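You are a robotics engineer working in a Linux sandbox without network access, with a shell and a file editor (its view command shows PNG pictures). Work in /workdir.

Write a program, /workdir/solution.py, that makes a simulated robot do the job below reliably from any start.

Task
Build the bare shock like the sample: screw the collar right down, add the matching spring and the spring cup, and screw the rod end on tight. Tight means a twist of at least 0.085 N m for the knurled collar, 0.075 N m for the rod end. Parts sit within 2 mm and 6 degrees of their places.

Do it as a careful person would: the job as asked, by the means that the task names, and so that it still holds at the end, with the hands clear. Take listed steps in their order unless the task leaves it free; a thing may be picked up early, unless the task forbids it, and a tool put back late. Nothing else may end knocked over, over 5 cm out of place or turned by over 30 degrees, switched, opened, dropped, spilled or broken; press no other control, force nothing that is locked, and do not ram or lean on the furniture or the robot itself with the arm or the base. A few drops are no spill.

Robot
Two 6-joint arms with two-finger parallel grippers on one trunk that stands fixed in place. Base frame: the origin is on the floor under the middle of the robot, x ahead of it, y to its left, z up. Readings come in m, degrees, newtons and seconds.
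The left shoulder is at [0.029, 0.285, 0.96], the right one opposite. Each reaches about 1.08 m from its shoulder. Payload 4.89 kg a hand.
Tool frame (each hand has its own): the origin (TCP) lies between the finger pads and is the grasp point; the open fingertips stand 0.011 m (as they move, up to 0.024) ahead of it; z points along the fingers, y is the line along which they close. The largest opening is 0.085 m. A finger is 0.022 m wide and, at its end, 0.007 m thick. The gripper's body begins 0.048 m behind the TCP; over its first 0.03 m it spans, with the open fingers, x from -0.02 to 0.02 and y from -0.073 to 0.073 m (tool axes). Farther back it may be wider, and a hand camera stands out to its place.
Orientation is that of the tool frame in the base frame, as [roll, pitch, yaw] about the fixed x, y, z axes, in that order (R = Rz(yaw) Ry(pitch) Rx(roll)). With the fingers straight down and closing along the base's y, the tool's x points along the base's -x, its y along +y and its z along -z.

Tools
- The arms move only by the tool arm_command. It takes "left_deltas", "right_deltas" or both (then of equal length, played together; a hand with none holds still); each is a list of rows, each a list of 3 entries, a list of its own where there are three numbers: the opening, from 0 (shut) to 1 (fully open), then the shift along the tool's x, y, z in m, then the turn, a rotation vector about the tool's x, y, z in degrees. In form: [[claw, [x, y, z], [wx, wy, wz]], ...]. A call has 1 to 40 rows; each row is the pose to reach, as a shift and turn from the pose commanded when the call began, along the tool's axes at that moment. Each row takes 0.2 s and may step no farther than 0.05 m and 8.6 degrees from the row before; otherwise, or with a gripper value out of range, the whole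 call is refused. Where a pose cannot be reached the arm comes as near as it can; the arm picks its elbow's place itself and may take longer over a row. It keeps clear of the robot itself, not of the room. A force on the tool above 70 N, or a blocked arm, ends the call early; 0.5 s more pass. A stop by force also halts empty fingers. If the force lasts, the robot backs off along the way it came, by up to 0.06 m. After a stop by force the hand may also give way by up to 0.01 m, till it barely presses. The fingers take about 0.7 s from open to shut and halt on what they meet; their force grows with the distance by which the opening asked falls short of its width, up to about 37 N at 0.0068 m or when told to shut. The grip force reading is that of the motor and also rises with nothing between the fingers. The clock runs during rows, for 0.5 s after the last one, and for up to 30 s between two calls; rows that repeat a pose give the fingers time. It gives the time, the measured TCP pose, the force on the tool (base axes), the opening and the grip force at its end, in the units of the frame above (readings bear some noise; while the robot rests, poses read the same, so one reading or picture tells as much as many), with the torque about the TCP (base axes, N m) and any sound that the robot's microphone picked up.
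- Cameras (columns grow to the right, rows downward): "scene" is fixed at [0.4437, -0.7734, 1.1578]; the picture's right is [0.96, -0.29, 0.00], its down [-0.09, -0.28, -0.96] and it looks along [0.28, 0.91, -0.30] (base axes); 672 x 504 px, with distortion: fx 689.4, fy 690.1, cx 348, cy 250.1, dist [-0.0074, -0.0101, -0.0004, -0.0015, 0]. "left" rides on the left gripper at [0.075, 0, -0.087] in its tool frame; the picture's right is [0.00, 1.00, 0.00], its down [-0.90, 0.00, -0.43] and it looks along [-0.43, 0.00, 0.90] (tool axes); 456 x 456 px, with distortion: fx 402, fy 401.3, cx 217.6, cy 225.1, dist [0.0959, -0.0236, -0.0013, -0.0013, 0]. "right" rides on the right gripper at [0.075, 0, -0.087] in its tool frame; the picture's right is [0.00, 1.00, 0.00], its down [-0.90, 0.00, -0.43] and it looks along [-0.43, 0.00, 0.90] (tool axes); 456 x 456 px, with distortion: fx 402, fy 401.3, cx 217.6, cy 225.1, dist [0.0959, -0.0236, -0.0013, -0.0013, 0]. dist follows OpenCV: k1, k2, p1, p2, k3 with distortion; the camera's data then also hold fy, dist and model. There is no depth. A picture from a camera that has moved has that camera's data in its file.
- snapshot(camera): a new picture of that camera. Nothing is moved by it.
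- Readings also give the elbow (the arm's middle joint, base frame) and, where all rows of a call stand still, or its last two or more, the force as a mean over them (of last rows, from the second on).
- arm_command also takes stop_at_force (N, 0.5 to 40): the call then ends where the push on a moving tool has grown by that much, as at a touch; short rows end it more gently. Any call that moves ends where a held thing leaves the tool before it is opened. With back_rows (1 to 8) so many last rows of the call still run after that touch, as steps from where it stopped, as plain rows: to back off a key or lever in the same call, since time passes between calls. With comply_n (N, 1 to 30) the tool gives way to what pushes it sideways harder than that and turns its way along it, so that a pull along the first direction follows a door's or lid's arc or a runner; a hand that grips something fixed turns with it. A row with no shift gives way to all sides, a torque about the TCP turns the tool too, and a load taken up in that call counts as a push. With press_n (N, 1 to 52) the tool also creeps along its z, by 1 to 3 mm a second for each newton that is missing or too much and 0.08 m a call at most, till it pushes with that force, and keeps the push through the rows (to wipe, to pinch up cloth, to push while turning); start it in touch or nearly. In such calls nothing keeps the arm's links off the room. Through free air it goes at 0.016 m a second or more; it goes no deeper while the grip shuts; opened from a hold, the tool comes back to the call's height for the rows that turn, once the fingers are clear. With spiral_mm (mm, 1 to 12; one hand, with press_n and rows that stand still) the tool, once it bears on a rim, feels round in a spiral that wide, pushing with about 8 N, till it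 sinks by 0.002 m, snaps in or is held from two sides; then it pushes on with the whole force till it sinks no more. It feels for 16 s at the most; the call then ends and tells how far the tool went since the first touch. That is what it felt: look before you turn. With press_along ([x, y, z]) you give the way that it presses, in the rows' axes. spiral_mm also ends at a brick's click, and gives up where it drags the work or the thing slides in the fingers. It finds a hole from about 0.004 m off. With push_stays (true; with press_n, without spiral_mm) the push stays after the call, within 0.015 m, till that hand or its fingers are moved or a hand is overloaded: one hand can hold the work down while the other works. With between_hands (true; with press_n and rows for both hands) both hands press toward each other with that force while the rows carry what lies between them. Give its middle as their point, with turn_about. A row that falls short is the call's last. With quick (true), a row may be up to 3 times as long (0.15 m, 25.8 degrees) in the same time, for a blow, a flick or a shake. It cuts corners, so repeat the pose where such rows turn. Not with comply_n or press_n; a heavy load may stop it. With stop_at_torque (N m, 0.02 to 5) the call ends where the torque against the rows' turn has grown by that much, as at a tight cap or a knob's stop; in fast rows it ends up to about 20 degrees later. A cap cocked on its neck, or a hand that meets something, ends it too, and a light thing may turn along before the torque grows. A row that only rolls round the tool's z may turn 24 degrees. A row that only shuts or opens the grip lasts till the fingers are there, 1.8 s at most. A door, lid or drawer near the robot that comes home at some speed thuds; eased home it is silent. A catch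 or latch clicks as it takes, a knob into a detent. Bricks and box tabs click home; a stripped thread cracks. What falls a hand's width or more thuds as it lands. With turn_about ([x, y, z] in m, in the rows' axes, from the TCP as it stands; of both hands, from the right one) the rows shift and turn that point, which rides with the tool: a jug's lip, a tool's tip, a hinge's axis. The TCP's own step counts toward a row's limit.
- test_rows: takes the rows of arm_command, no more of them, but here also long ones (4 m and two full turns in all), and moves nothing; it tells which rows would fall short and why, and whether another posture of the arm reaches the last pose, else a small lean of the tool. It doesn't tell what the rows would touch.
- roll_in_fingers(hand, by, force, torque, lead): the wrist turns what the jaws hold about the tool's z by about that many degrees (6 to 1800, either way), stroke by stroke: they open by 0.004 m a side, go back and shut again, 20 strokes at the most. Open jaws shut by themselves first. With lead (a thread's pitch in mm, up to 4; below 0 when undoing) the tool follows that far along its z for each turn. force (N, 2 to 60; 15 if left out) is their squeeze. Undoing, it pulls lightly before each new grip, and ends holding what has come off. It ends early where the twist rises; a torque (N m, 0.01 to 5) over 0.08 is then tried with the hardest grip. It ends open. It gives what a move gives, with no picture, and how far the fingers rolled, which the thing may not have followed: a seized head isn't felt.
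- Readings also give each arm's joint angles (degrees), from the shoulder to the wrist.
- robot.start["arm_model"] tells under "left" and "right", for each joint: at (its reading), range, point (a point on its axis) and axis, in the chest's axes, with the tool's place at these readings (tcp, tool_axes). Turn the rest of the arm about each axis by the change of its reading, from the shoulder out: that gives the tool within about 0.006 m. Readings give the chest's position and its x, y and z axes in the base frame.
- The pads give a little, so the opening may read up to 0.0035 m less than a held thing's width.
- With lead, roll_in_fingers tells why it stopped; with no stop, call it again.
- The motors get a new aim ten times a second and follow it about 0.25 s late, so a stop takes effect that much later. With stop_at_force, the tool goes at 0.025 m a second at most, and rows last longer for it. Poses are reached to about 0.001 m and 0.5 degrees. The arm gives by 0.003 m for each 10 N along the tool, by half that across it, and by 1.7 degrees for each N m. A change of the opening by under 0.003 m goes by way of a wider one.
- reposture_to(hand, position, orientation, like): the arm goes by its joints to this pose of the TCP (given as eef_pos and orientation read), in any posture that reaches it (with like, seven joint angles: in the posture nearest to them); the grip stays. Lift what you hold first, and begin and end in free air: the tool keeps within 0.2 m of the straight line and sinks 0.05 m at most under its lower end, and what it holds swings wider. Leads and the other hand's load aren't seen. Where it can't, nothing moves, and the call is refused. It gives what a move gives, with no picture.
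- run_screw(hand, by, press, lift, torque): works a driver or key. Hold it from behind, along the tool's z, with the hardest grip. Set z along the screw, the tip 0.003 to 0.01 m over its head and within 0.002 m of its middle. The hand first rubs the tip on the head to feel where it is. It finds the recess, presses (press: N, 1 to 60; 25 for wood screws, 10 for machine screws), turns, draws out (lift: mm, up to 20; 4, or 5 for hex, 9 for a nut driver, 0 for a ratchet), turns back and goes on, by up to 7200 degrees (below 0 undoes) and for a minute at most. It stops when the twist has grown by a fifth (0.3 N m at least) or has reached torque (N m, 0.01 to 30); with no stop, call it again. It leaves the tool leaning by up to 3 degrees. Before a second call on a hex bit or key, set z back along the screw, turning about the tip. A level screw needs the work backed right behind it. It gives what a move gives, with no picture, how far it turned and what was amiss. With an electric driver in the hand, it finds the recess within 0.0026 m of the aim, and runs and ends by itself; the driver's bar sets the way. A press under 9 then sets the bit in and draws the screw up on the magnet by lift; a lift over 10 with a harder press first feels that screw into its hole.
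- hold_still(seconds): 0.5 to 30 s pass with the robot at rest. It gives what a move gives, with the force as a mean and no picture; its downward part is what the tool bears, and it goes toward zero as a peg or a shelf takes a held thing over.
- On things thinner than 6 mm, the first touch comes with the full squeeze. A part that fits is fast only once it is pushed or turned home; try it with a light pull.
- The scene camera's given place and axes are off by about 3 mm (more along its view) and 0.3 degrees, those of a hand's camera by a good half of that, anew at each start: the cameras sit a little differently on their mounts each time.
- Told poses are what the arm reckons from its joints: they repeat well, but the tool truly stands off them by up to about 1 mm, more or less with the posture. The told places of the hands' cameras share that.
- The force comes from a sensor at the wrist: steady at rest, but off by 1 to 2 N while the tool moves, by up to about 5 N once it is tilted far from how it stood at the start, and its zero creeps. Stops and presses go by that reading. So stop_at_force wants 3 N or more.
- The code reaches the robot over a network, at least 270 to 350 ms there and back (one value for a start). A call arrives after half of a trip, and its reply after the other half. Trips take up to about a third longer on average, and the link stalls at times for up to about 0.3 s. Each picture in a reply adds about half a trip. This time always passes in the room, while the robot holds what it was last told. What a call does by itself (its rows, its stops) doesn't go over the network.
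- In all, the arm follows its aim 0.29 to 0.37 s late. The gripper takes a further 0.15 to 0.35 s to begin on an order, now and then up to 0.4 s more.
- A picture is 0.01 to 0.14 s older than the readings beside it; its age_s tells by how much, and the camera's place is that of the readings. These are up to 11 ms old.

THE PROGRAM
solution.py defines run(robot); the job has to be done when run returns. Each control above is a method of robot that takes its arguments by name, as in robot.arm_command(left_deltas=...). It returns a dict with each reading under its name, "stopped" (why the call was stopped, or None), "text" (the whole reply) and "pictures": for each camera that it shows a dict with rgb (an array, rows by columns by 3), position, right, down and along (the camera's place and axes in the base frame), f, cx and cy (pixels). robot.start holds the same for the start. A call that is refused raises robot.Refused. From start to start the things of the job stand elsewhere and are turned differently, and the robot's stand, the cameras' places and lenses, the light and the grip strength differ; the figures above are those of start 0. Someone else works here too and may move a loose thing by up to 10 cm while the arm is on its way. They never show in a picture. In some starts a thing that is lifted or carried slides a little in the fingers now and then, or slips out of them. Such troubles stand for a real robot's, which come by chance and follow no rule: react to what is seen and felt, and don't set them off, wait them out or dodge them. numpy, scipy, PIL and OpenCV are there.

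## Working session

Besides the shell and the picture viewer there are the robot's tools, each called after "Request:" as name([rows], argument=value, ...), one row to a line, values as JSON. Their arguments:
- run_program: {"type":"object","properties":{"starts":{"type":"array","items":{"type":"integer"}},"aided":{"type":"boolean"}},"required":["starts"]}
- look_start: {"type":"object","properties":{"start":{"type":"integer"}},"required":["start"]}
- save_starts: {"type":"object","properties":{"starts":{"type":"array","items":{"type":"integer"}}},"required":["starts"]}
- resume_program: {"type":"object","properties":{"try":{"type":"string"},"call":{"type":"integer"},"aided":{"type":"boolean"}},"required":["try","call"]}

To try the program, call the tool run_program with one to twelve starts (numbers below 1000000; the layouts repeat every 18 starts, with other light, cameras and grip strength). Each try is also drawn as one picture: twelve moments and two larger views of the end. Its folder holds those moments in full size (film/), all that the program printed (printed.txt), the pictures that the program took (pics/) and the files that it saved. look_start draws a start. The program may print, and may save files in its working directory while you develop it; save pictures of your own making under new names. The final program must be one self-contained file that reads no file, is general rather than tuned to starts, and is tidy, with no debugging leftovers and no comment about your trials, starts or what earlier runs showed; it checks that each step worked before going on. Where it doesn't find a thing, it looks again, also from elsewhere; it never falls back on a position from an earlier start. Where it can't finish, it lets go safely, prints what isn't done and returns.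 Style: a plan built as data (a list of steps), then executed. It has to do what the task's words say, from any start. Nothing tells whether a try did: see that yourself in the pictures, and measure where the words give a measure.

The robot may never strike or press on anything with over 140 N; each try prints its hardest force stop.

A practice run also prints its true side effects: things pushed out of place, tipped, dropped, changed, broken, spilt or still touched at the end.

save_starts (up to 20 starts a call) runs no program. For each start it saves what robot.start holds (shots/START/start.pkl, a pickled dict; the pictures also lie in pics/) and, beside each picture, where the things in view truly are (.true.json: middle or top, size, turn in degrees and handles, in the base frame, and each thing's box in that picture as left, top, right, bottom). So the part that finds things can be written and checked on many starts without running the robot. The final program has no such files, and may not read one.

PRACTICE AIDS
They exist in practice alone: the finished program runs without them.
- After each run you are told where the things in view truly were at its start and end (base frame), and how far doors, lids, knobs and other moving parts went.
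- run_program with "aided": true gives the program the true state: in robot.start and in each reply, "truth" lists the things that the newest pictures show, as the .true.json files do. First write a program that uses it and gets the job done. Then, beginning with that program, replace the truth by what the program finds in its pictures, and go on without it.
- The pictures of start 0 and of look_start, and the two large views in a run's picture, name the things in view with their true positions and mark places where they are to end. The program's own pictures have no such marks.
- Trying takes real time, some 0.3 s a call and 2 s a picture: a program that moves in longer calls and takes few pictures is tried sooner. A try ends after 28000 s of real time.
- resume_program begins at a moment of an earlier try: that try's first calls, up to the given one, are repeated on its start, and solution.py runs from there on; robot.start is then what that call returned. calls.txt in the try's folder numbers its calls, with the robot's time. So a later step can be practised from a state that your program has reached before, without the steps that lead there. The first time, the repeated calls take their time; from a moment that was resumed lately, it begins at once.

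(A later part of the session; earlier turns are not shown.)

View /tmp/m0.png

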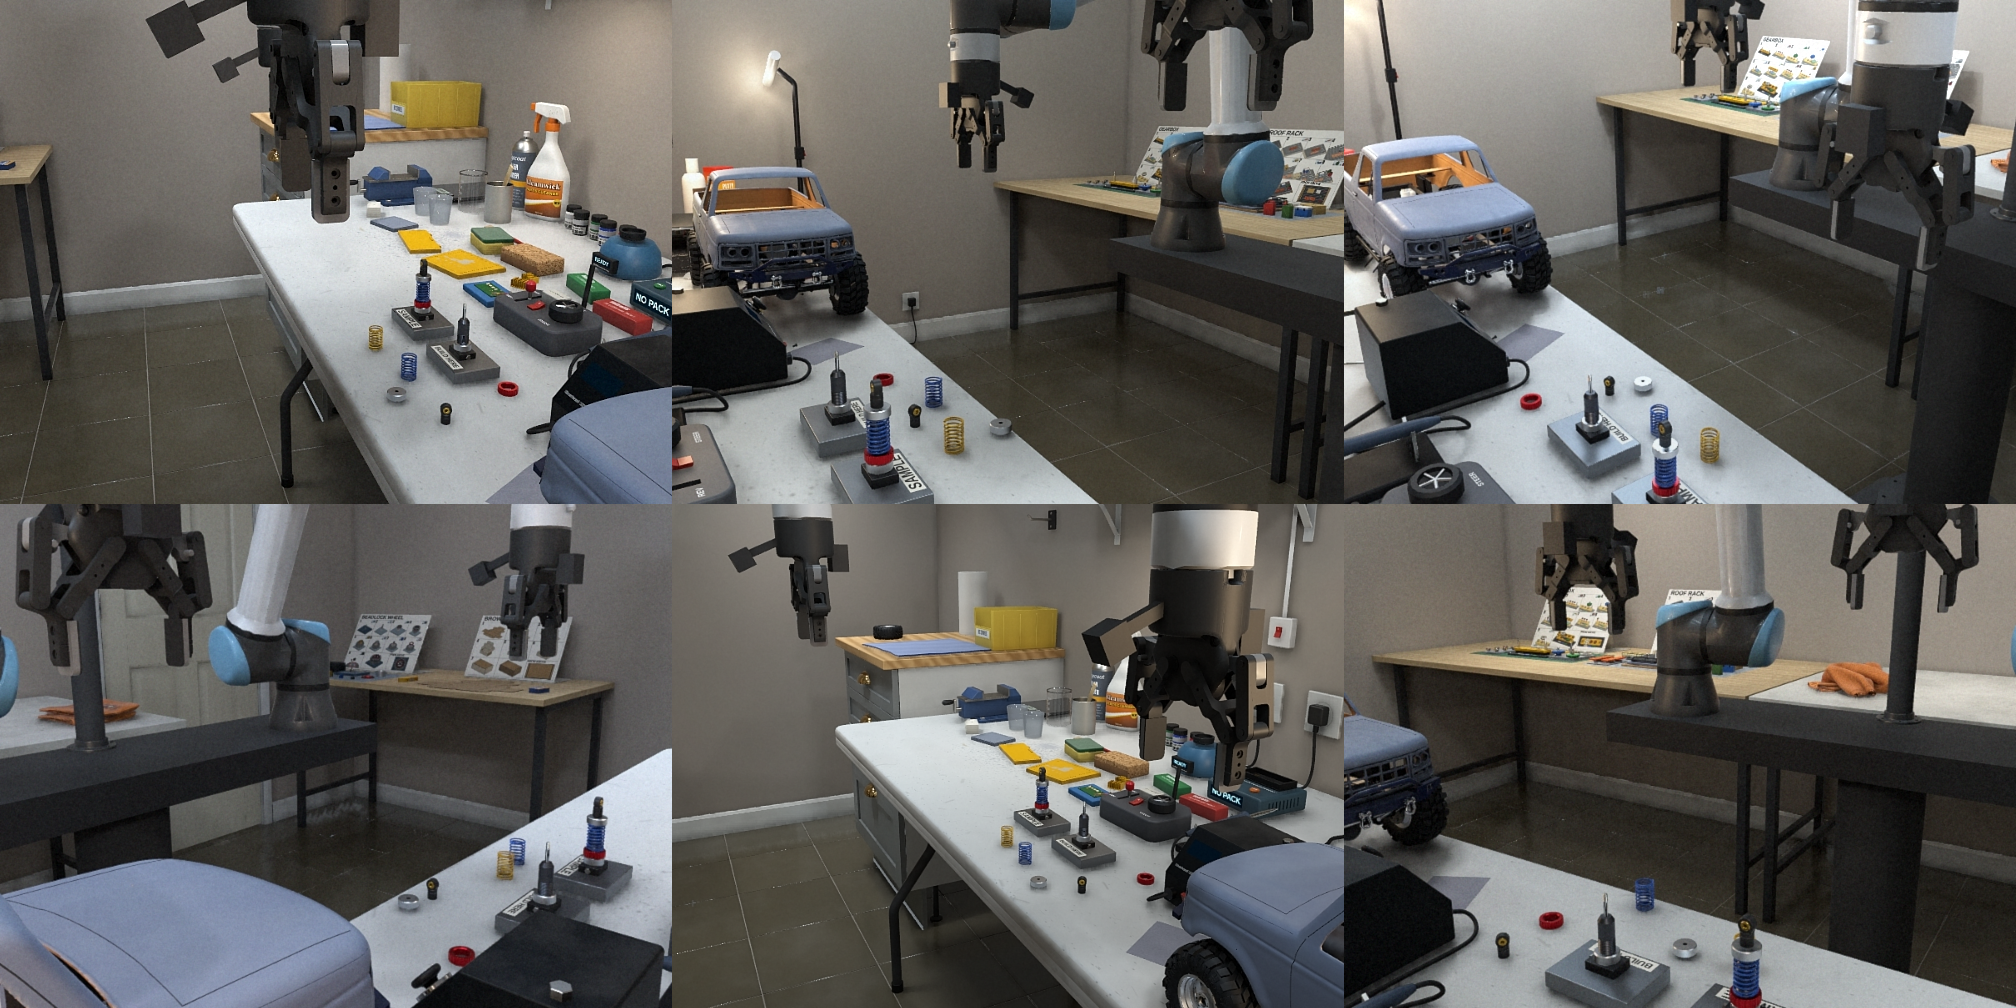

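View /tmp/m1.png

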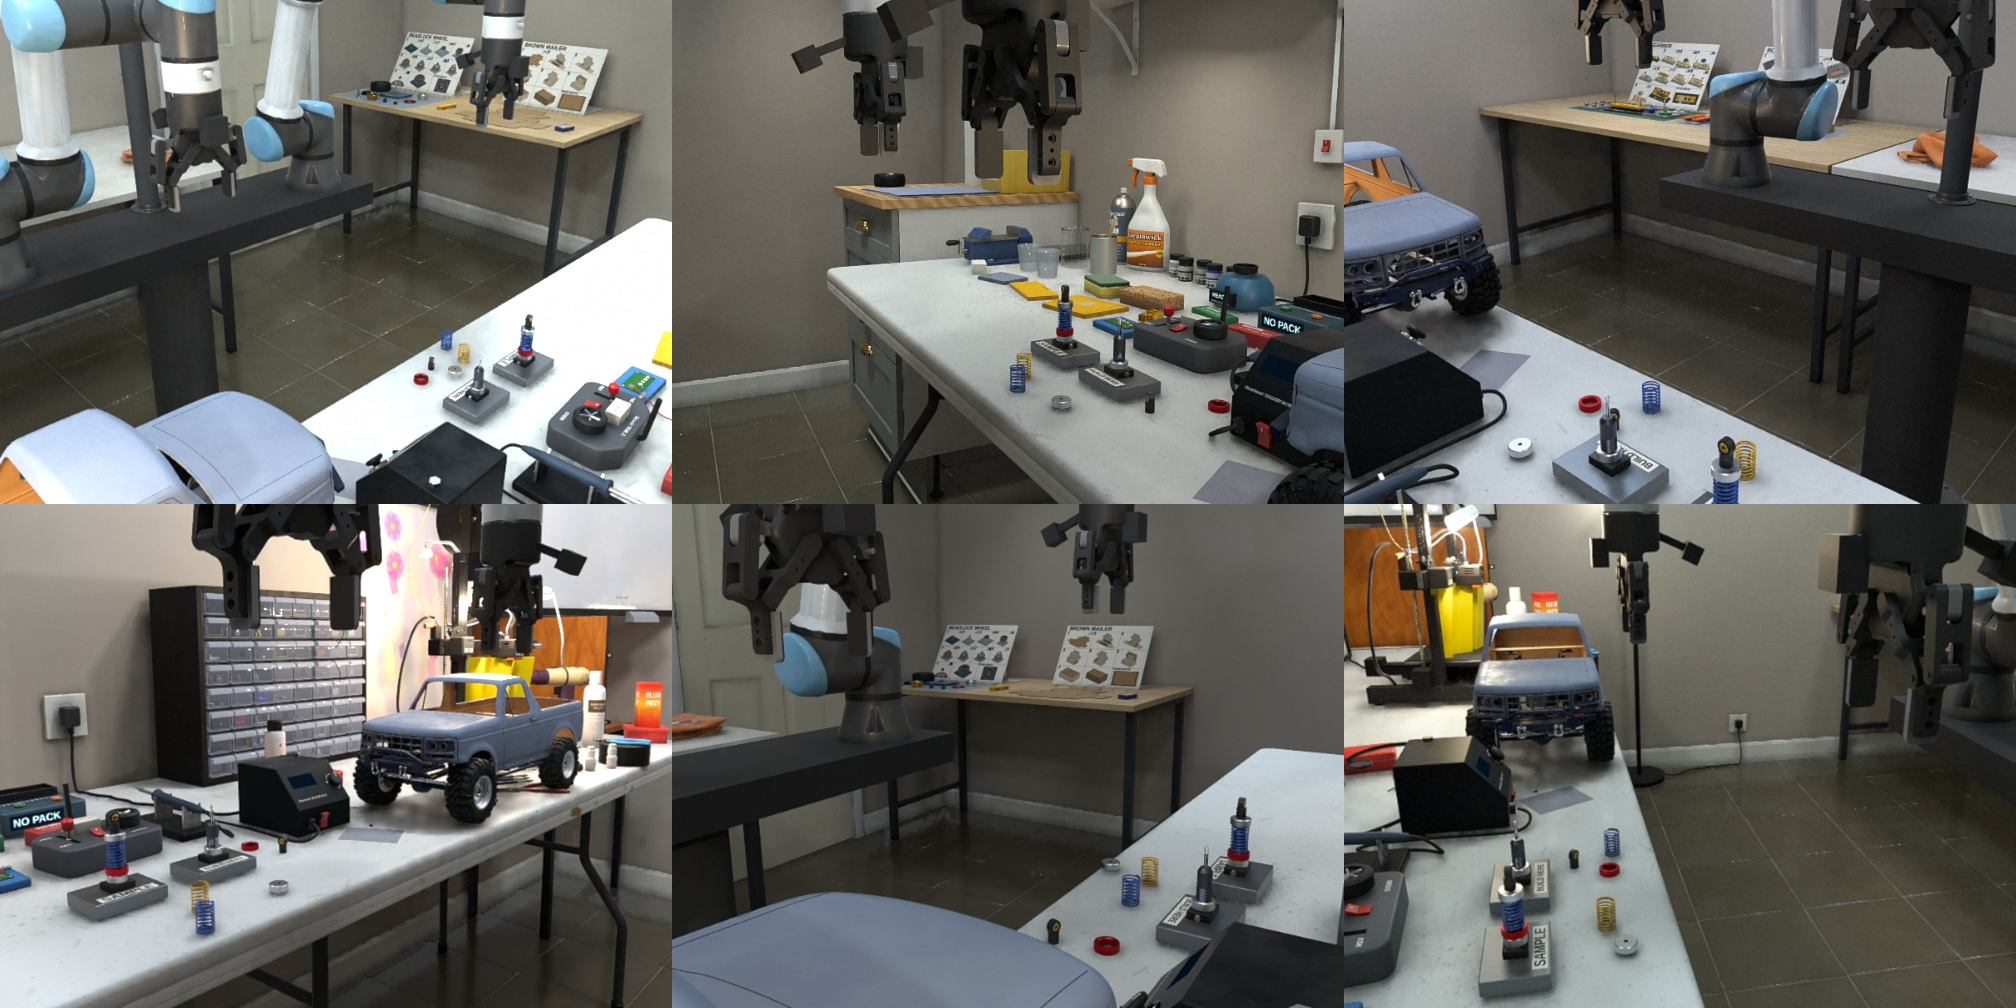

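View /tmp/m2.png

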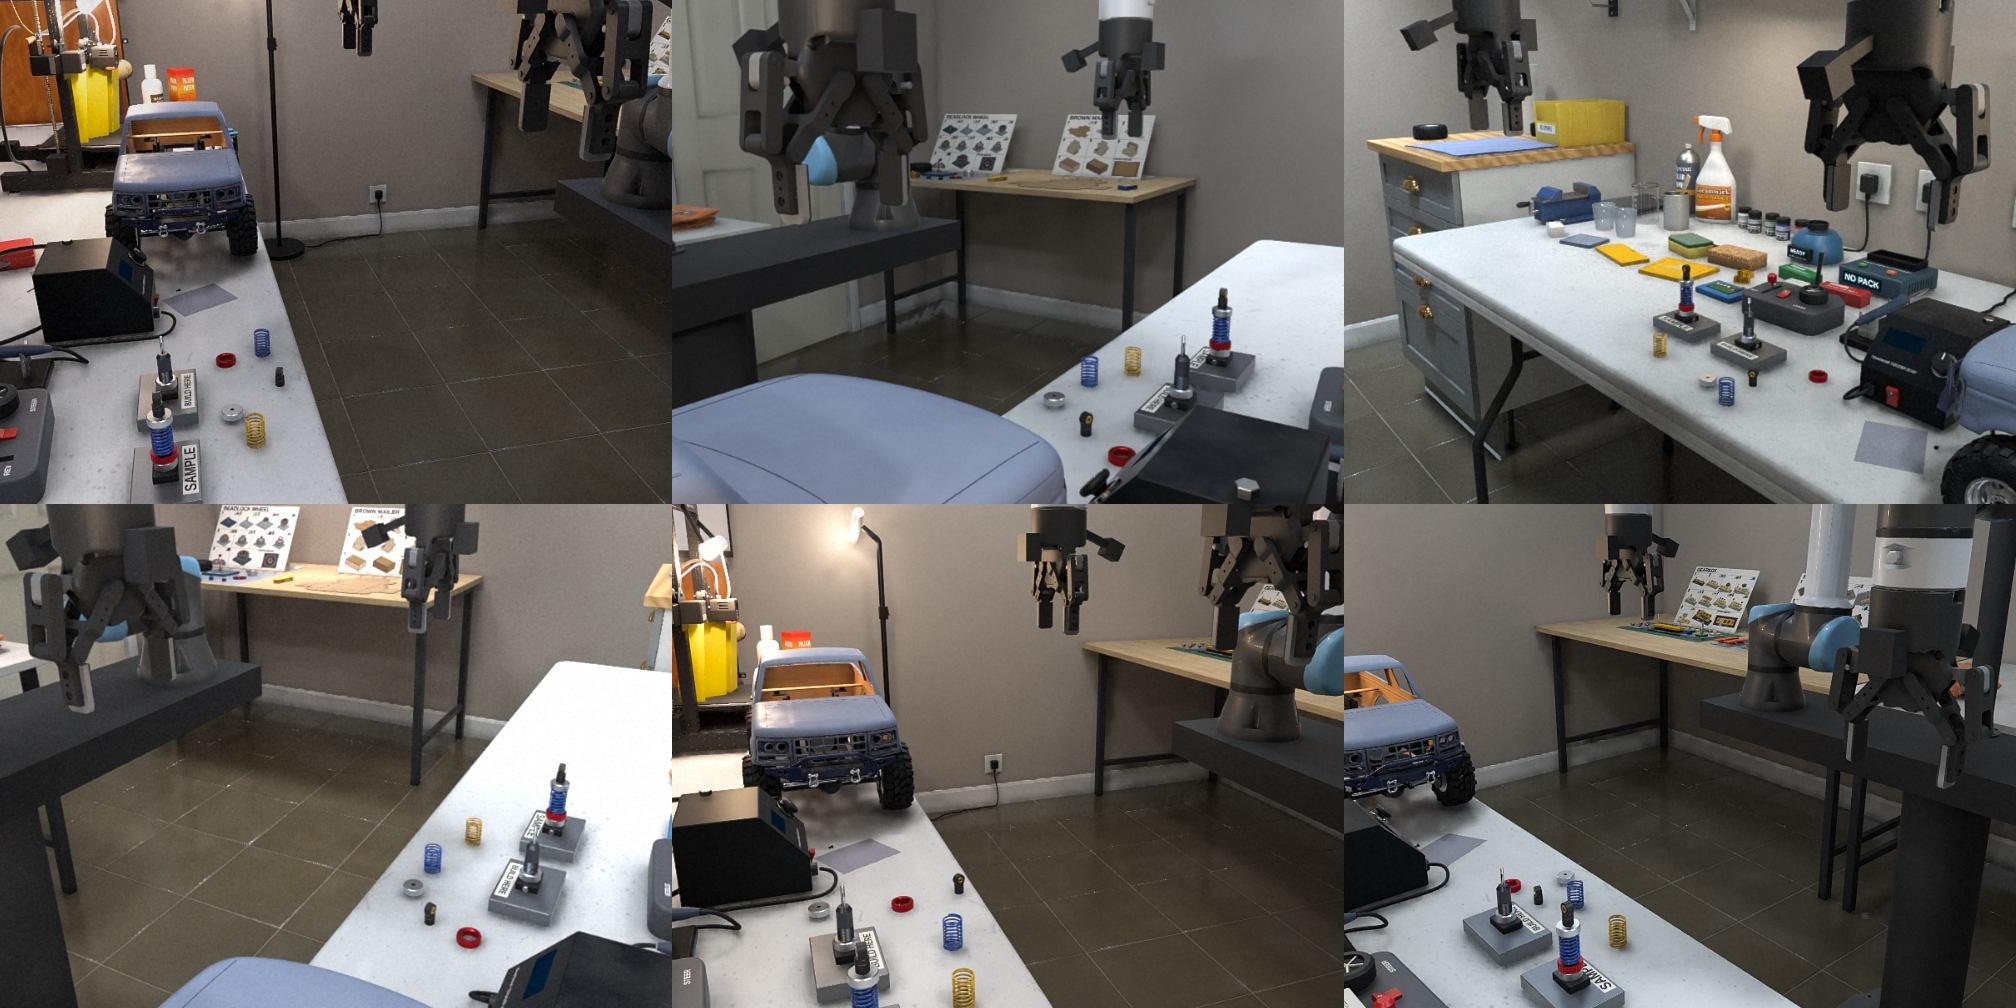

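```bash
cd /workdir; python3 -c "
from PIL import Image
a=Image.open('shots/5/pics/000_scene.png').crop((130,350,470,504)).resize((1700,770),Image.LANCZOS)
b=Image.open('shots/1/pics/000_scene.png').crop((90,350,430,504)).resize((1700,770),Image.LANCZOS)
W=Image.new('RGB',(1700,1540));W.paste(a,(0,0));W.paste(b,(0,770));W.save('/tmp/z.png')
"
```

```text
(no output)
```

View /tmp/z.png

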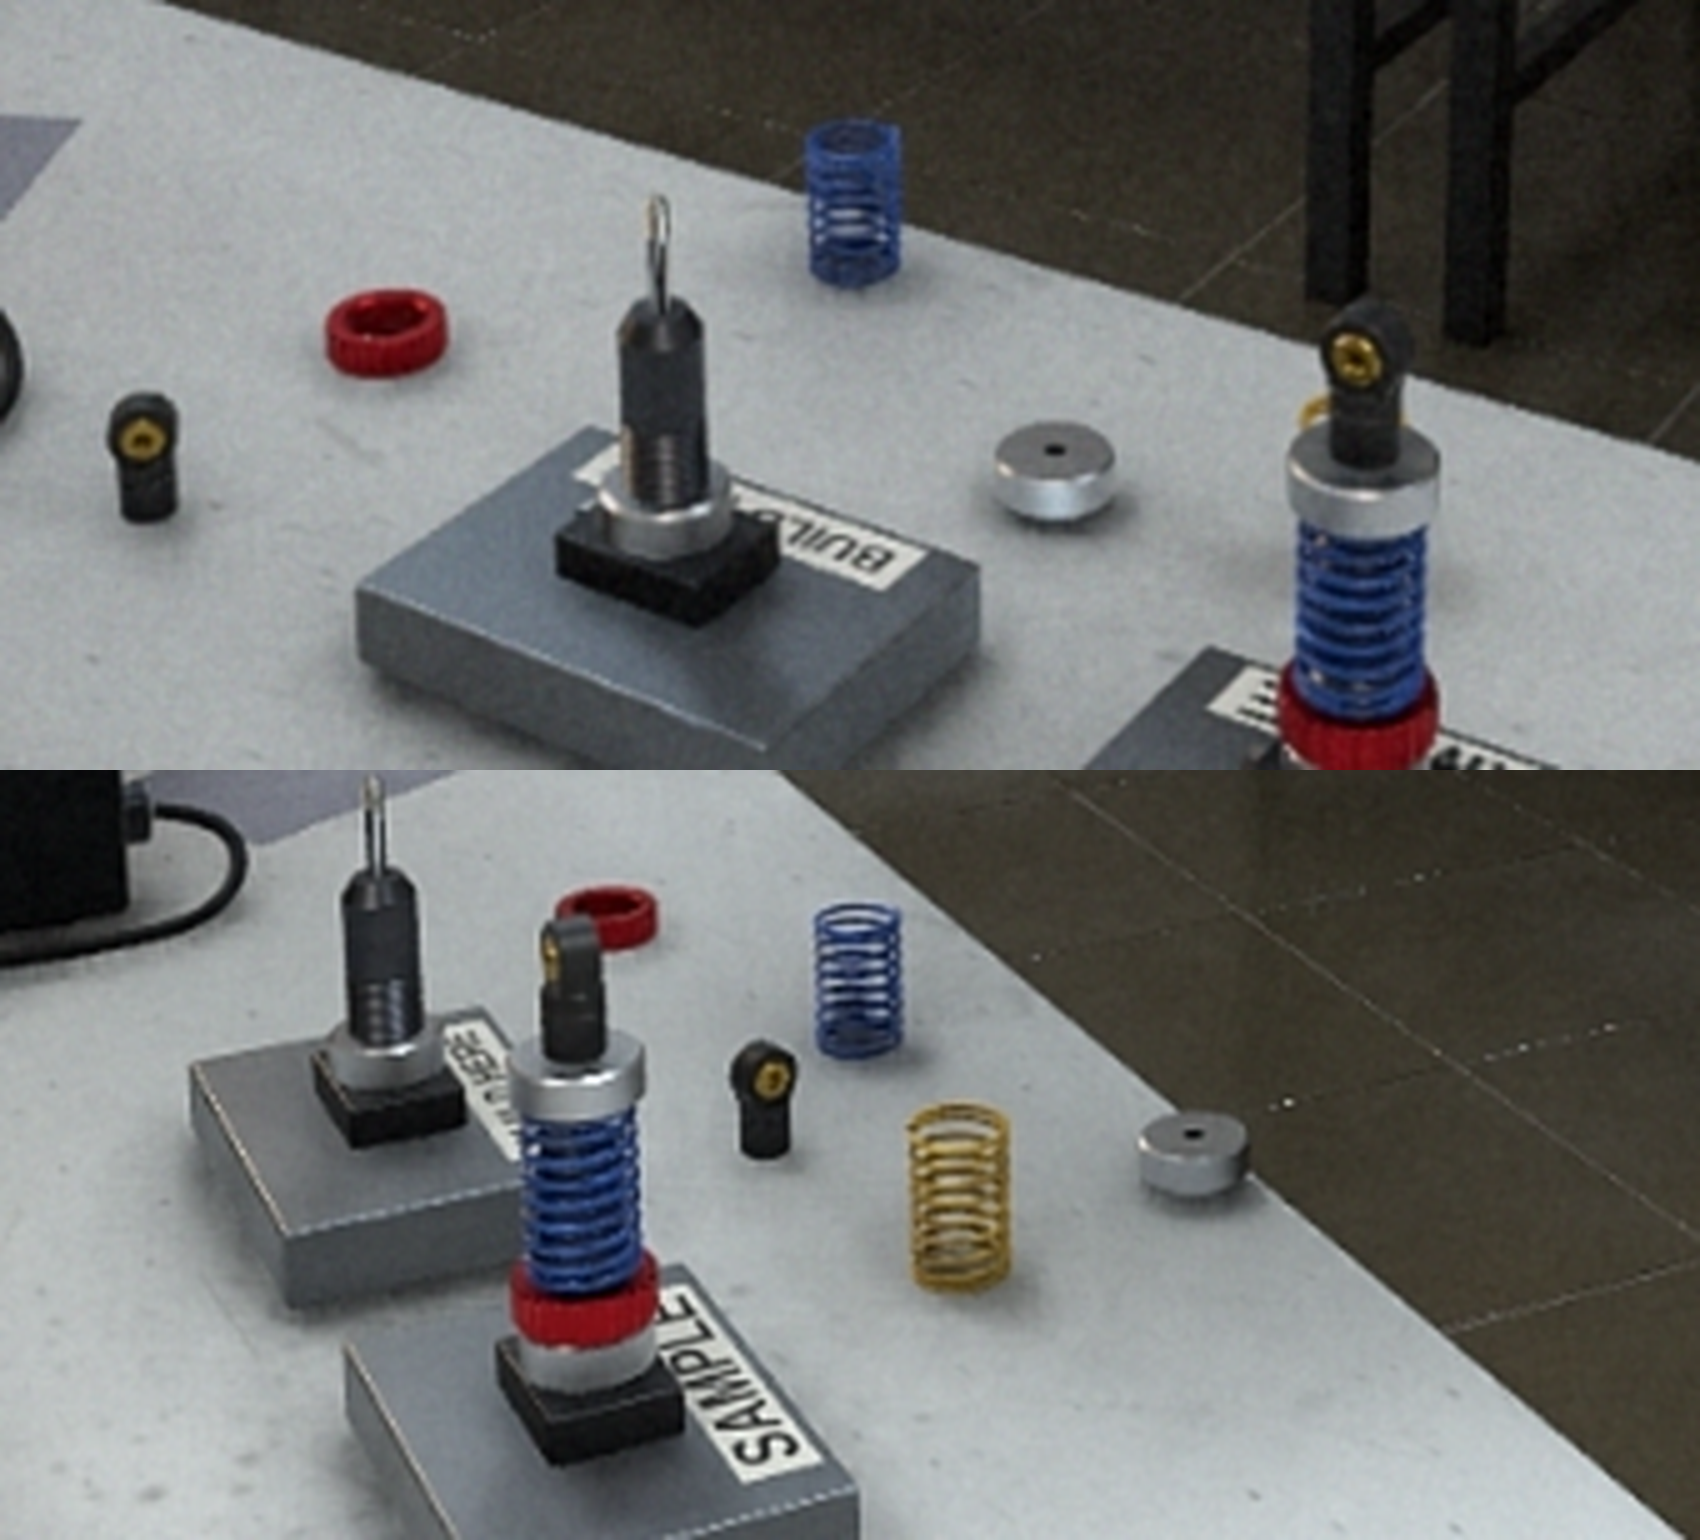

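```bash
cd /workdir; mkdir -p dev; cat > dev/kin.py <<'E'
import numpy as np, pickle
from scipy.spatial.transform import Rotation as Rot
from scipy.optimize import least_squares
def fk(m,q):
    R=np.eye(3); t=np.zeros(3)
    for a,p,ax,qq in zip(m['at'],m['point'],m['axis'],q):
        ax=np.array(ax,float)
        if not ax.any(): continue
        r=Rot.from_rotvec(ax/np.linalg.norm(ax)*np.radians(qq-a)).as_matrix(); p=np.array(p)
        t=t+R@(p-r@p); R=R@r
    return R@np.array(m['tcp'])+t+[0,0,.96], R@np.array(m['tool_axes']).T
def ik(m,p,Rt,q0=None):
    q0=np.array(m['at'] if q0 is None else q0,float)
    def f(q):
        P,R=fk(m,q); return np.r_[(P-p)*1000,Rot.from_matrix(R@Rt.T).as_rotvec()*3000]
    r=least_squares(f,q0); return r.x,np.linalg.norm(r.fun[:3])
E
python3 -c "
import sys;sys.path.insert(0,'dev')
from kin import *
for s in range(18):
    d=pickle.load(open(f'shots/{s}/start.pkl','rb')); m=d['arm_model']
    print(s,m['left']['point'][0],m['right']['point'][0],m['left']['at'],m['right']['at'])
Rt=np.diag([-1.,1,-1])
for p in [(.926,-.03,.77),(.926,-.03,.86),(.876,-.03,.77),(.876,.02,.77),(.876,.07,.77),(.876,.07,.86),(.826,.07,.77),(.92,-.078,.75),(.737,.139,.75),(.906,-.027,.75)]:
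    for h in ['left','right']:
        q,e=ik(m[h],np.array(p),Rt); print(p,h,q.round(1),round(e,1))
"
```

```text
0 [0.06, 0.42, 0.0] [0.06, -0.42, 0.0] [12.85, 20.37, 0.0, 84.58, 104.96, 89.98, 12.82] [-6.21, -0.36, 0.0, 102.52, 102.22, 89.99, -6.18]
1 [0.06, 0.42, 0.0] [0.06, -0.42, 0.0] [3.72, 15.58, 0.0, 81.61, 97.18, 90.0, 3.69] [-5.76, 5.76, 0.0, 106.96, 112.73, 90.01, -5.75]
2 [0.06, 0.42, 0.0] [0.06, -0.42, 0.0] [0.93, 22.0, 0.0, 85.07, 107.03, 90.01, 0.82] [13.26, 4.29, 0.0, 95.19, 99.45, 90.0, 13.26]
3 [0.06, 0.42, 0.0] [0.06, -0.42, 0.0] [8.16, 25.28, 0.0, 79.33, 104.63, 89.99, 8.14] [-8.16, 10.75, 0.0, 95.41, 106.26, 90.07, -8.18]
4 [0.06, 0.42, 0.0] [0.06, -0.42, 0.0] [8.37, -0.84, 0.0, 99.46, 98.63, 89.97, 8.38] [-6.19, 20.2, 0.0, 82.24, 102.5, 90.14, -6.18]
5 [0.06, 0.42, 0.0] [0.06, -0.42, 0.0] [14.71, 6.18, 0.0, 95.16, 101.42, 89.98, 14.77] [7.09, 12.48, 0.0, 93.18, 105.65, 90.0, 7.07]
6 [0.06, 0.42, 0.0] [0.06, -0.42, 0.0] [-6.09, 15.0, 0.0, 80.5, 95.45, 90.01, -6.15] [0.21, 7.79, 0.0, 93.01, 100.77, 90.02, 0.22]
7 [0.06, 0.42, 0.0] [0.06, -0.42, 0.0] [12.63, 9.82, 0.0, 94.6, 104.43, 89.95, 12.6] [8.35, 7.7, 0.0, 98.88, 106.45, 90.06, 8.53]
8 [0.06, 0.42, 0.0] [0.06, -0.42, 0.0] [9.68, 10.94, 0.0, 88.69, 99.68, 89.98, 9.63] [8.43, 9.5, 0.0, 87.17, 96.66, 90.0, 8.45]
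9 [0.06, 0.42, 0.0] [0.06, -0.42, 0.0] [8.51, 0.06, 0.0, 103.19, 103.28, 89.98, 8.47] [0.97, 12.77, 0.0, 92.91, 105.68, 90.0, 1.0]
10 [0.06, 0.42, 0.0] [0.06, -0.42, 0.0] [1.05, 13.8, 0.0, 86.29, 100.09, 90.01, 1.05] [6.73, 13.94, 0.0, 91.59, 105.57, 90.08, 6.77]
11 [0.06, 0.42, 0.0] [0.06, -0.42, 0.0] [4.53, 9.22, 0.0, 98.64, 107.77, 89.97, 4.54] [2.35, 25.13, 0.0, 80.26, 105.47, 89.98, 2.35]
12 [0.06, 0.42, 0.0] [0.06, -0.42, 0.0] [9.22, 11.64, 0.0, 85.01, 96.65, 90.0, 9.19] [-10.7, 7.56, 0.0, 89.58, 97.19, 90.1, -10.69]
13 [0.06, 0.42, 0.0] [0.06, -0.42, 0.0] [1.95, 19.52, 0.0, 85.5, 105.1, 90.09, 1.89] [-3.54, 25.98, 0.0, 80.14, 106.09, 89.93, -3.44]
14 [0.06, 0.42, 0.0] [0.06, -0.42, 0.0] [17.57, 8.9, 0.0, 90.57, 99.49, 89.98, 17.57] [-7.44, 11.41, 0.0, 92.84, 104.35, 90.14, -7.43]
15 [0.06, 0.42, 0.0] [0.06, -0.42, 0.0] [1.14, 13.78, 0.0, 97.1, 110.88, 89.98, 1.1] [12.24, 5.39, 0.0, 103.49, 108.89, 89.98, 12.27]
16 [0.06, 0.42, 0.0] [0.06, -0.42, 0.0] [15.43, 7.23, 0.0, 95.81, 103.06, 90.02, 15.36] [0.0, -0.06, 0.0, 106.86, 106.79, 90.03, -0.02]
17 [0.06, 0.42, 0.0] [0.06, -0.42, 0.0] [-1.13, 22.18, 0.0, 86.29, 108.51, 90.03, -1.12] [-5.4, -3.81, 0.0, 107.31, 103.52, 90.0, -5.41]
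(0.926, -0.03, 0.77) left [19.1 86.6  0.   0.  86.6 90.  19.1] 50.4
(0.926, -0.03, 0.77) right [15.9 86.5 -0.  -0.  86.5 90.  15.9] 24.4
(0.926, -0.03, 0.86) left [19.  80.7 -0.   0.  80.8 90.  19. ] 60.3
(0.926, -0.03, 0.86) right [15.8 80.4 -0.  -0.  80.5 90.  15.8] 34.5
(0.876, -0.03, 0.77) left [20.5 86.4 -0.   0.  86.4 90.  20.5] 6.7
(0.876, -0.03, 0.77) right [17.  73.8  0.  26.  99.8 90.  17. ] 0.0
(0.876, 0.02, 0.77) left [17.6 75.2 -0.  23.1 98.3 90.  17.6] 0.0
(0.876, 0.02, 0.77) right [20.  86.4 -0.  -0.  86.4 90.  20. ] 1.9
(0.876, 0.07, 0.77) left [ 14.5  69.4   0.   34.9 104.3  90.   14.5] 0.0
(0.876, 0.07, 0.77) right [22.7 86.5 -0.  -0.  86.5 90.  22.7] 26.4
(0.876, 0.07, 0.86) left [ 14.5  93.6   0.  -29.2  64.4  90.   14.5] 0.0
(0.876, 0.07, 0.86) right [22.6 80.4  0.  -0.  80.5 90.  22.6] 36.5
(0.826, 0.07, 0.77) left [ 15.4  60.9   0.   52.4 113.2  90.   15.4] 0.0
(0.826, 0.07, 0.77) right [24.1 75.4  0.  22.7 98.1 90.  24.1] 0.0
(0.92, -0.078, 0.75) left [21.8 87.9  0.   0.  88.  90.  21.8] 67.2
(0.92, -0.078, 0.75) right [13.4 85.5 -0.   4.8 90.2 90.  13.4] 0.0
(0.737, 0.139, 0.75) left [ 12.   48.5   0.   81.  129.5  90.   12. ] 0.0
(0.737, 0.139, 0.75) right [ 30.8  68.5  -0.   39.8 108.4  90.   30.8] 0.0
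(0.906, -0.027, 0.75) left [19.5 87.8 -0.   0.  87.9 90.  19.5] 30.5
(0.906, -0.027, 0.75) right [16.6 87.8 -0.  -0.  87.8 90.  16.6] 6.6
```

```bash
cd /workdir; cat > dev/lib0.py <<'E'
import numpy as np, json
from scipy.spatial.transform import Rotation as Rot
def rot(axis,deg): 
    a=np.array(axis,float); return Rot.from_rotvec(a/np.linalg.norm(a)*np.radians(deg)).as_matrix()
DOWN=np.diag([-1.,1,-1])
def ori(yaw=0,lean=0):
    "lean>0: fingers point outward (along the yaw heading)"
    return rot([0,0,1],yaw)@rot([0,1,0],-lean)@DOWN
class Arm:
    def __init__(s,robot,hand):
        s.r=robot; s.h=hand; s.last=robot.start; s.sync(); s.claw=min(1,robot.start[hand+'_grip_width']/0.085)
    def meas(s):
        return np.array(s.last[s.h+'_eef_pos']),Rot.from_euler('xyz',s.last[s.h+'_orientation'],degrees=True).as_matrix()
    def sync(s): s.p,s.R=s.meas()
    def show(s,tag=''):
        L=s.last;h=s.h
        print(tag,'t',L['time'],'p',L[h+'_eef_pos'],'o',L[h+'_orientation'],'F',L[h+'_ft_force'],'T',L[h+'_ft_torque'],'w',L[h+'_grip_width'],'gf',L[h+'_grip_force'],'stop',L['stopped'])
    def rows(s,poses,**kw):
        rows=[[float(c),(s.R.T@(p-s.p)).tolist(),np.degrees(Rot.from_matrix(s.R.T@R).as_rotvec()).tolist()] for c,p,R in poses]
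        s.last=s.r.arm_command(**{s.h+'_deltas':rows},**kw)
        s.claw,s.p,s.R=poses[-1]
        if s.last['stopped'] or 'press_n' in kw or 'comply_n' in kw: s.sync()
        return s.last
    def go(s,p=None,R=None,claw=None,step=0.03,astep=8,hold=0,**kw):
        p=s.p if p is None else np.array(p,float); R=s.R if R is None else R; claw=s.claw if claw is None else claw
        rv=Rot.from_matrix(s.R.T@R).as_rotvec()
        n=max(1,int(np.ceil(max(np.linalg.norm(p-s.p)/step,np.degrees(np.linalg.norm(rv))/astep))))
        P=[(claw,s.p+(p-s.p)*k/n,s.R@Rot.from_rotvec(rv*k/n).as_matrix()) for k in range(1,n+1)]+[(claw,p,R)]*hold
        for i in range(0,len(P),40):
            r=s.rows(P[i:i+40],**kw)
            if r['stopped']: break
        return r
    def snap(s):
        r=s.r.snapshot(camera=s.h); s.last=r if s.h+'_eef_pos' in r else s.last; return r
E
cat > dev/e1.py <<'E'
def run(robot):
    a=Arm(robot,'right')
    r=a.go([.75,-.08,1.0],ori(15,0)); print(r['text']); print(list(r.keys()), list(r['pictures']))
    r=a.snap(); print(r['text'], list(r.keys()))
    T={t['name']:t for t in r['truth']} if isinstance(r['truth'],list) else r['truth']
    print(T)
    S=np.array(T['sample shock']['centre']) if 'sample shock' in T else None
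    C=np.array(T['shock stand']['centre']) if 'shock stand' in T else S-[0,.135,0]
    def view(tgt,yaw,lean,d):
        R=ori(yaw,lean); al=R@[-.43,0,.903]
        p=np.array(tgt)-al*d-R@[.075,0,-.087]
        r=a.go(p,R,hold=1); a.show(f'view {yaw} {lean}'); r=a.snap()
        print([t for t in r['truth'] if t['name'] in('shock stand',)])
    tg=[C[0],C[1],.80]
    view(tg,15,10,.22)
    view(tg,15,30,.18)
    view(tg,15,50,.17)
    view(tg,0,50,.17)
    view([S[0],S[1],.8],0,50,.19)
    view([S[0],S[1],.8],25,50,.19)
E
cat dev/lib0.py dev/e1.py > solution.py
```

```text
(no output)
```

Request:
run_program(starts=[17], aided=true)

```text
start 17: the program ran to its end; ended at 19 s after 14 calls; force stops 0; side effects: none; picture: runs/002_start17/film.png
truly, at the start (base frame, m): blue coil spring middle [0.829, -0.041, 0.756], turned -167.0 degrees; spring cup middle [0.805, -0.103, 0.745], turned 62.0 degrees; knurled collar middle [0.868, -0.132, 0.744], turned -87.0 degrees; rod end middle [0.86, -0.077, 0.752], turned 78.0 degrees; yellow coil spring middle [0.837, 0.058, 0.756], turned -20.0 degrees; sample shock middle [0.926, 0.105, 0.794], turned -90.0 degrees; left front truck wheel middle [0.804, -0.456, 0.793], turned to 0.0 degrees (shut 0.0, open 360.0); left tow shackle middle [0.872, -0.36, 0.827], turned to 0.0 degrees (shut 0.0, open 100.0); left steering knuckle middle [0.83, -0.453, 0.795], turned to 0.0 degrees (shut -14.0, open 14.0); tie rod middle [0.888, -0.423, 0.806], slid to 0.0 (shut -0.008, open 0.008)
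truly, at the end (base frame, m): blue coil spring middle [0.829, -0.041, 0.756], turned -167.0 degrees; spring cup middle [0.805, -0.103, 0.745], turned 62.0 degrees; knurled collar middle [0.868, -0.132, 0.744], turned -87.0 degrees; rod end middle [0.86, -0.077, 0.752], turned 78.0 degrees; yellow coil spring middle [0.837, 0.058, 0.756], turned -20.0 degrees; sample shock middle [0.926, 0.105, 0.794], turned -90.0 degrees; shock stand middle [0.926, -0.03, 0.785], turned -90.0 degrees; transmitter power switch middle [1.078, 0.042, 0.78], turned to -12.0 degrees (shut -12.0, open 12.0); throttle lever middle [1.09, 0.079, 0.796], slid to -0.0 (shut -0.022, open 0.022); radio transmitter middle [1.107, 0.036, 0.788], turned -86.0 degrees; steering wheel middle [1.096, -0.005, 0.789], turned to -0.0 degrees (shut -35.0, open 35.0); transmitter battery middle [1.113, 0.045, 0.786], turned -86.0 degrees; lamp board jig middle [1.085, 0.19, 0.749], turned -90.0 degrees; lamp lead middle [1.15, 0.153, 0.744]; iron cord middle [1.034, -0.175, 0.748]; soldering iron middle [1.152, -0.115, 0.788], turned -90.0 degrees
truly, parts that move: left front truck wheel turns from 0 (shut) to 360 (open) degrees: 0 at the start, 0 to 0 on the way, 0 at the end; left tow shackle turns from 0 (shut) to 100 (open) degrees: 0 at the start, 0 to 0 on the way, 0 at the end; left steering knuckle turns from -14 (shut) to 14 (open) degrees: 0 at the start, 0 to 0 on the way, 0 at the end; tie rod slides from -8 (shut) to 8 (open) mm: 0 at the start, 0 to 0 on the way, 0 at the end; soldering station switch turns from -12 (shut) to 12 (open) degrees: -12 at the start, -12 to -12 on the way, -12 at the end; temperature dial turns from 0 (shut) to 240 (open) degrees: 0 at the start, 0 to 0 on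 the way, 0 at the end; right tow shackle turns from 0 (shut) to 100 (open) degrees: 0 at the start, 0 to 0 on the way, 0 at the end; steering wheel turns from -35 (shut) to 35 (open) degrees: -0 at the start, -0 to -0 on the way, -0 at the end
t_open': [0.0, 100.0]}, 'soldering station': {'name': 'soldering station', 'centre': [1.067, -0.299, 0.794], 'size': [0.191, 0.258, 0.108], 'yaw': -90.0, 'tilt': 0, 'foot_top_z': [0.74, 0.848]}, 'iron cord': {'name': 'iron cord', 'centre': [1.034, -0.175, 0.748], 'corners': [[1.138, -0.18, 0.742], [1.056, -0.115, 0.783], [0.92, -0.205, 0.748], [0.924, -0.222, 0.759]], 'top_z': 0.783}, 'steering wheel': {'name': 'steering wheel', 'centre': [1.096, -0.005, 0.789], 'handles': [[1.096, -0.005, 0.79]], 'moves': 'turns', 'axis': [0.0, 0.0, 1.0], 'pivot': [1.096, -0.005, 0.785], 'now': -0.0, 'shut_open': [-35.0, 35.0]}, 'transmitter power switch': {'name': 'transmitter power switch', 'centre': [1.078, 0.042, 0.78], 'moves': 'turns', 'axis': [-0.07, 1.0, 0.0], 'pivot': [1.078, 0.042, 0.778], 'now': -12.0, 'shut_open': [-12.0, 12.0]}}
view 15 10 t 6.2 p [0.8889, -0.0401, 0.9068] o [-179.9, 9.8, -165.2] F [0.3, -1.0, -0.5] T [0.12, 0.02, 0.03] w 0.0853 gf 0.0 stop None
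[{'name': 'shock stand', 'centre': [0.926, -0.03, 0.785], 'size': [0.09, 0.064, 0.09], 'yaw': -90.0, 'tilt': 0, 'foot_top_z': [0.74, 0.83]}]
view 15 30 t 8.5 p [0.8873, -0.0405, 0.8646] o [-180.0, 29.9, -165.1] F [-0.7, -1.4, 1.4] T [0.13, 0.0, 0.11] w 0.0853 gf 0.1 stop None
[{'name': 'shock stand', 'centre': [0.926, -0.03, 0.785], 'size': [0.09, 0.064, 0.09], 'yaw': -90.0, 'tilt': 0, 'foot_top_z': [0.74, 0.83]}]
view 15 50 t 10.8 p [0.8778, -0.0432, 0.8447] o [179.8, 50.0, -165.2] F [0.0, -0.7, 1.4] T [0.01, 0.15, 0.08] w 0.0853 gf 0.1 stop None
[{'name': 'shock stand', 'centre': [0.926, -0.03, 0.785], 'size': [0.09, 0.064, 0.09], 'yaw': -90.0, 'tilt': 0, 'foot_top_z': [0.74, 0.83]}]
view 0 50 t 12.9 p [0.8763, -0.0303, 0.8443] o [-180.0, 50.1, 179.9] F [0.4, -0.3, 1.5] T [0.01, 0.2, 0.06] w 0.0853 gf 0.1 stop None
[{'name': 'shock stand', 'centre': [0.926, -0.03, 0.785], 'size': [0.09, 0.064, 0.09], 'yaw': -90.0, 'tilt': 0, 'foot_top_z': [0.74, 0.83]}]
view 0 50 t 15.6 p [0.8572, 0.1053, 0.8497] o [-180.0, 50.1, 180.0] F [-0.2, -0.3, 0.7] T [0.02, 0.05, 0.05] w 0.0853 gf 0.0 stop None
[{'name': 'shock stand', 'centre': [0.926, -0.03, 0.785], 'size': [0.09, 0.064, 0.09], 'yaw': -90.0, 'tilt': 0, 'foot_top_z': [0.74, 0.83]}]
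view 25 50 t 18.1 p [0.8636, 0.0756, 0.8497] o [-179.8, 50.0, -154.9] F [-0.8, -0.3, 1.6] T [-0.06, 0.09, -0.02] w 0.0853 gf 0.0 stop None
[{'name': 'shock stand', 'centre': [0.926, -0.03, 0.785], 'size': [0.09, 0.064, 0.09], 'yaw': -90.0, 'tilt': 0, 'foot_top_z': [0.74, 0.83]}]
```

```bash
cd /workdir; ls runs/002_start17 runs/002_start17/pics; head -c 2500 runs/002_start17/printed.txt; cat > dev/mont.py <<'E'
import sys,glob
from PIL import Image,ImageDraw
def mont(files,out,cols=3,scale=1.5,crop=None):
    ims=[Image.open(f).convert('RGB') for f in files]
    if crop: ims=[i.crop(crop) for i in ims]
    ims=[i.resize((int(i.width*scale),int(i.height*scale)),Image.LANCZOS) for i in ims]
    w=max(i.width for i in ims);h=max(i.height for i in ims)
    W=Image.new('RGB',(w*min(cols,len(ims)),h*((len(ims)+cols-1)//cols)))
    for k,(i,f) in enumerate(zip(ims,files)):
        ImageDraw.Draw(i).text((3,3),f.replace('runs/','').replace('pics/','')[-32:],fill=(255,255,0))
        W.paste(i,((k%cols)*w,(k//cols)*h))
    W.save(out)
if __name__=='__main__':
    a=sys.argv[1:]; crop=None
    if a[2].count(',')==3: crop=tuple(map(int,a.pop(2).split(',')))
    mont(a[2:],'/tmp/z.png',int(a[0]),float(a[1]),crop)
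E
```

```text
runs/002_start17:
calls.txt
film
film.png
pics
printed.txt
solution.py

runs/002_start17/pics:
000_left.json
000_left.png
000_right.json
000_right.png
000_scene.json
000_scene.png
002_right.json
002_right.png
005_right.json
005_right.png
007_right.json
007_right.png
009_right.json
009_right.png
012_right.json
012_right.png
014_right.json
014_right.png
017_right.json
017_right.png
time: 3.2
left_eef_pos: [0.6948, 0.2988, 0.9875]
left_orientation: [-180.0, 0.0, -180.0]
left_ft_force: [0.3, -0.3, -0.2]
left_ft_torque: [0.04, 0.03, -0.01]
left_grip_width: 0.0853
left_grip_force: 0.1
left_joint angles: [-1.1, 22.2, 0.0, 86.3, 108.5, 90.0, -1.1]
left_elbow: [0.221, 0.416, 1.3541]
right_eef_pos: [0.75, -0.0799, 0.9999]
right_orientation: [-179.9, -0.3, -165.2]
right_ft_force: [0.1, -0.7, 0.8]
right_ft_torque: [0.08, 0.0, -0.01]
right_grip_width: 0.0853
right_grip_force: 0.1
right_joint angles: [16.2, 39.4, 0.0, 57.4, 96.4, 90.1, 1.4]
right_elbow: [0.317, -0.338, 1.289]
right joints allow a turn about the tool's z of: [170.0, -170.0]
chest position: [-0.0001, -0.0001, 0.9599]
chest axes: [[1.0, 0.0001, 0.0], [-0.0001, 1.0, 0.0], [0.0, 0.0, 1.0]]
['stopped', 'text', 'time', 'left_eef_pos', 'left_orientation', 'left_ft_force', 'left_ft_torque', 'left_grip_width', 'left_grip_force', 'left_joint angles', 'left_elbow', 'right_eef_pos', 'right_orientation', 'right_ft_force', 'right_ft_torque', 'right_grip_width', 'right_grip_force', 'right_joint angles', 'right_elbow', "right joints allow a turn about the tool's z of", 'chest position', 'chest axes', 'truth', 'pictures'] []
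taken ['stopped', 'text', 'taken', 'truth', 'pictures']
{'blue coil spring': {'name': 'blue coil spring', 'centre': [0.829, -0.041, 0.756], 'size': [0.02, 0.02, 0.032], 'yaw': -167.0, 'tilt': 0, 'foot_top_z': [0.74, 0.772]}, 'spring cup': {'name': 'spring cup', 'centre': [0.805, -0.103, 0.745], 'size': [0.023, 0.023, 0.011], 'yaw': 62.0, 'tilt': 0, 'foot_top_z': [0.74, 0.751]}, 'knurled collar': {'name': 'knurled collar', 'centre': [0.868, -0.132, 0.744], 'size': [0.025, 0.025, 0.008], 'yaw': -87.0, 'tilt': 0, 'foot_top_z': [0.74, 0.748]}, 'rod end': {'name': 'rod end', 'centre': [0.86, -0.077, 0.752], 'size': [0.013, 0.011, 0.024], 'yaw': 78.0, 'tilt': 0, 'foot_top_z': [0.74, 0.763]}, 'yellow coil spring': {'name': 'yellow coil spring', 'centre': [0.837, 0.058, 0.756], 'size': [0.02, 0.02, 0.032], 'yaw': -20.0, 'tilt': 0, 'foot_top_z': [0.74, 0.772]}, 'shock stand': {'name': 'shock stand', 'centre': [0.926, -0.03, 0.785], 'size': [0.09, 0.064, 0.09], 'yaw': -90.0, 'tilt': 0, 'foot_top_z': [0.74, 0.83]}, 'left tow shackle': {'name': 'left tow shackle', 'centre': [0.872, -0.36, 0.827], 'moves': 'turns', 'axis': [1.0, 0.0, 0.0], 'pivot': [0.872, -0.36, 0.836], 'now': 0.0, 'shut_open': [0.0, 100.0]}, 'sample shock': {'name': 'sample shock', 'centre': [0.926, 0.105, 0.794], 'size
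```

```bash
cd /workdir; python3 dev/mont.py 3 1.45 runs/002_start17/pics/{002,005,007,009,012,014}_right.png; cat runs/002_start17/calls.txt | cut -c1-200; cat runs/002_start17/pics/012_right.json
```

```text
1 3.2 s arm_command
2 3.6 s snapshot
3 6.2 s arm_command
4 6.5 s snapshot
5 8.5 s arm_command
6 8.8 s snapshot
7 10.8 s arm_command
8 11.1 s snapshot
9 12.9 s arm_command
10 13.2 s snapshot
11 15.6 s arm_command
12 15.9 s snapshot
13 18.1 s arm_command
14 18.5 s snapshot
{"position": [0.7612, -0.0294, 0.8413], "right": [0.0015, 1.0, -0.0007], "down": [0.2495, 0.0004, 0.9684], "along": [0.9684, -0.0015, -0.2495], "f": 402.0, "cx": 217.6, "cy": 225.1, "fy": 401.3, "dist": [0.0959, -0.0236, -0.0013, -0.0013, 0], "model": "radial", "age_s": 0.038}
```

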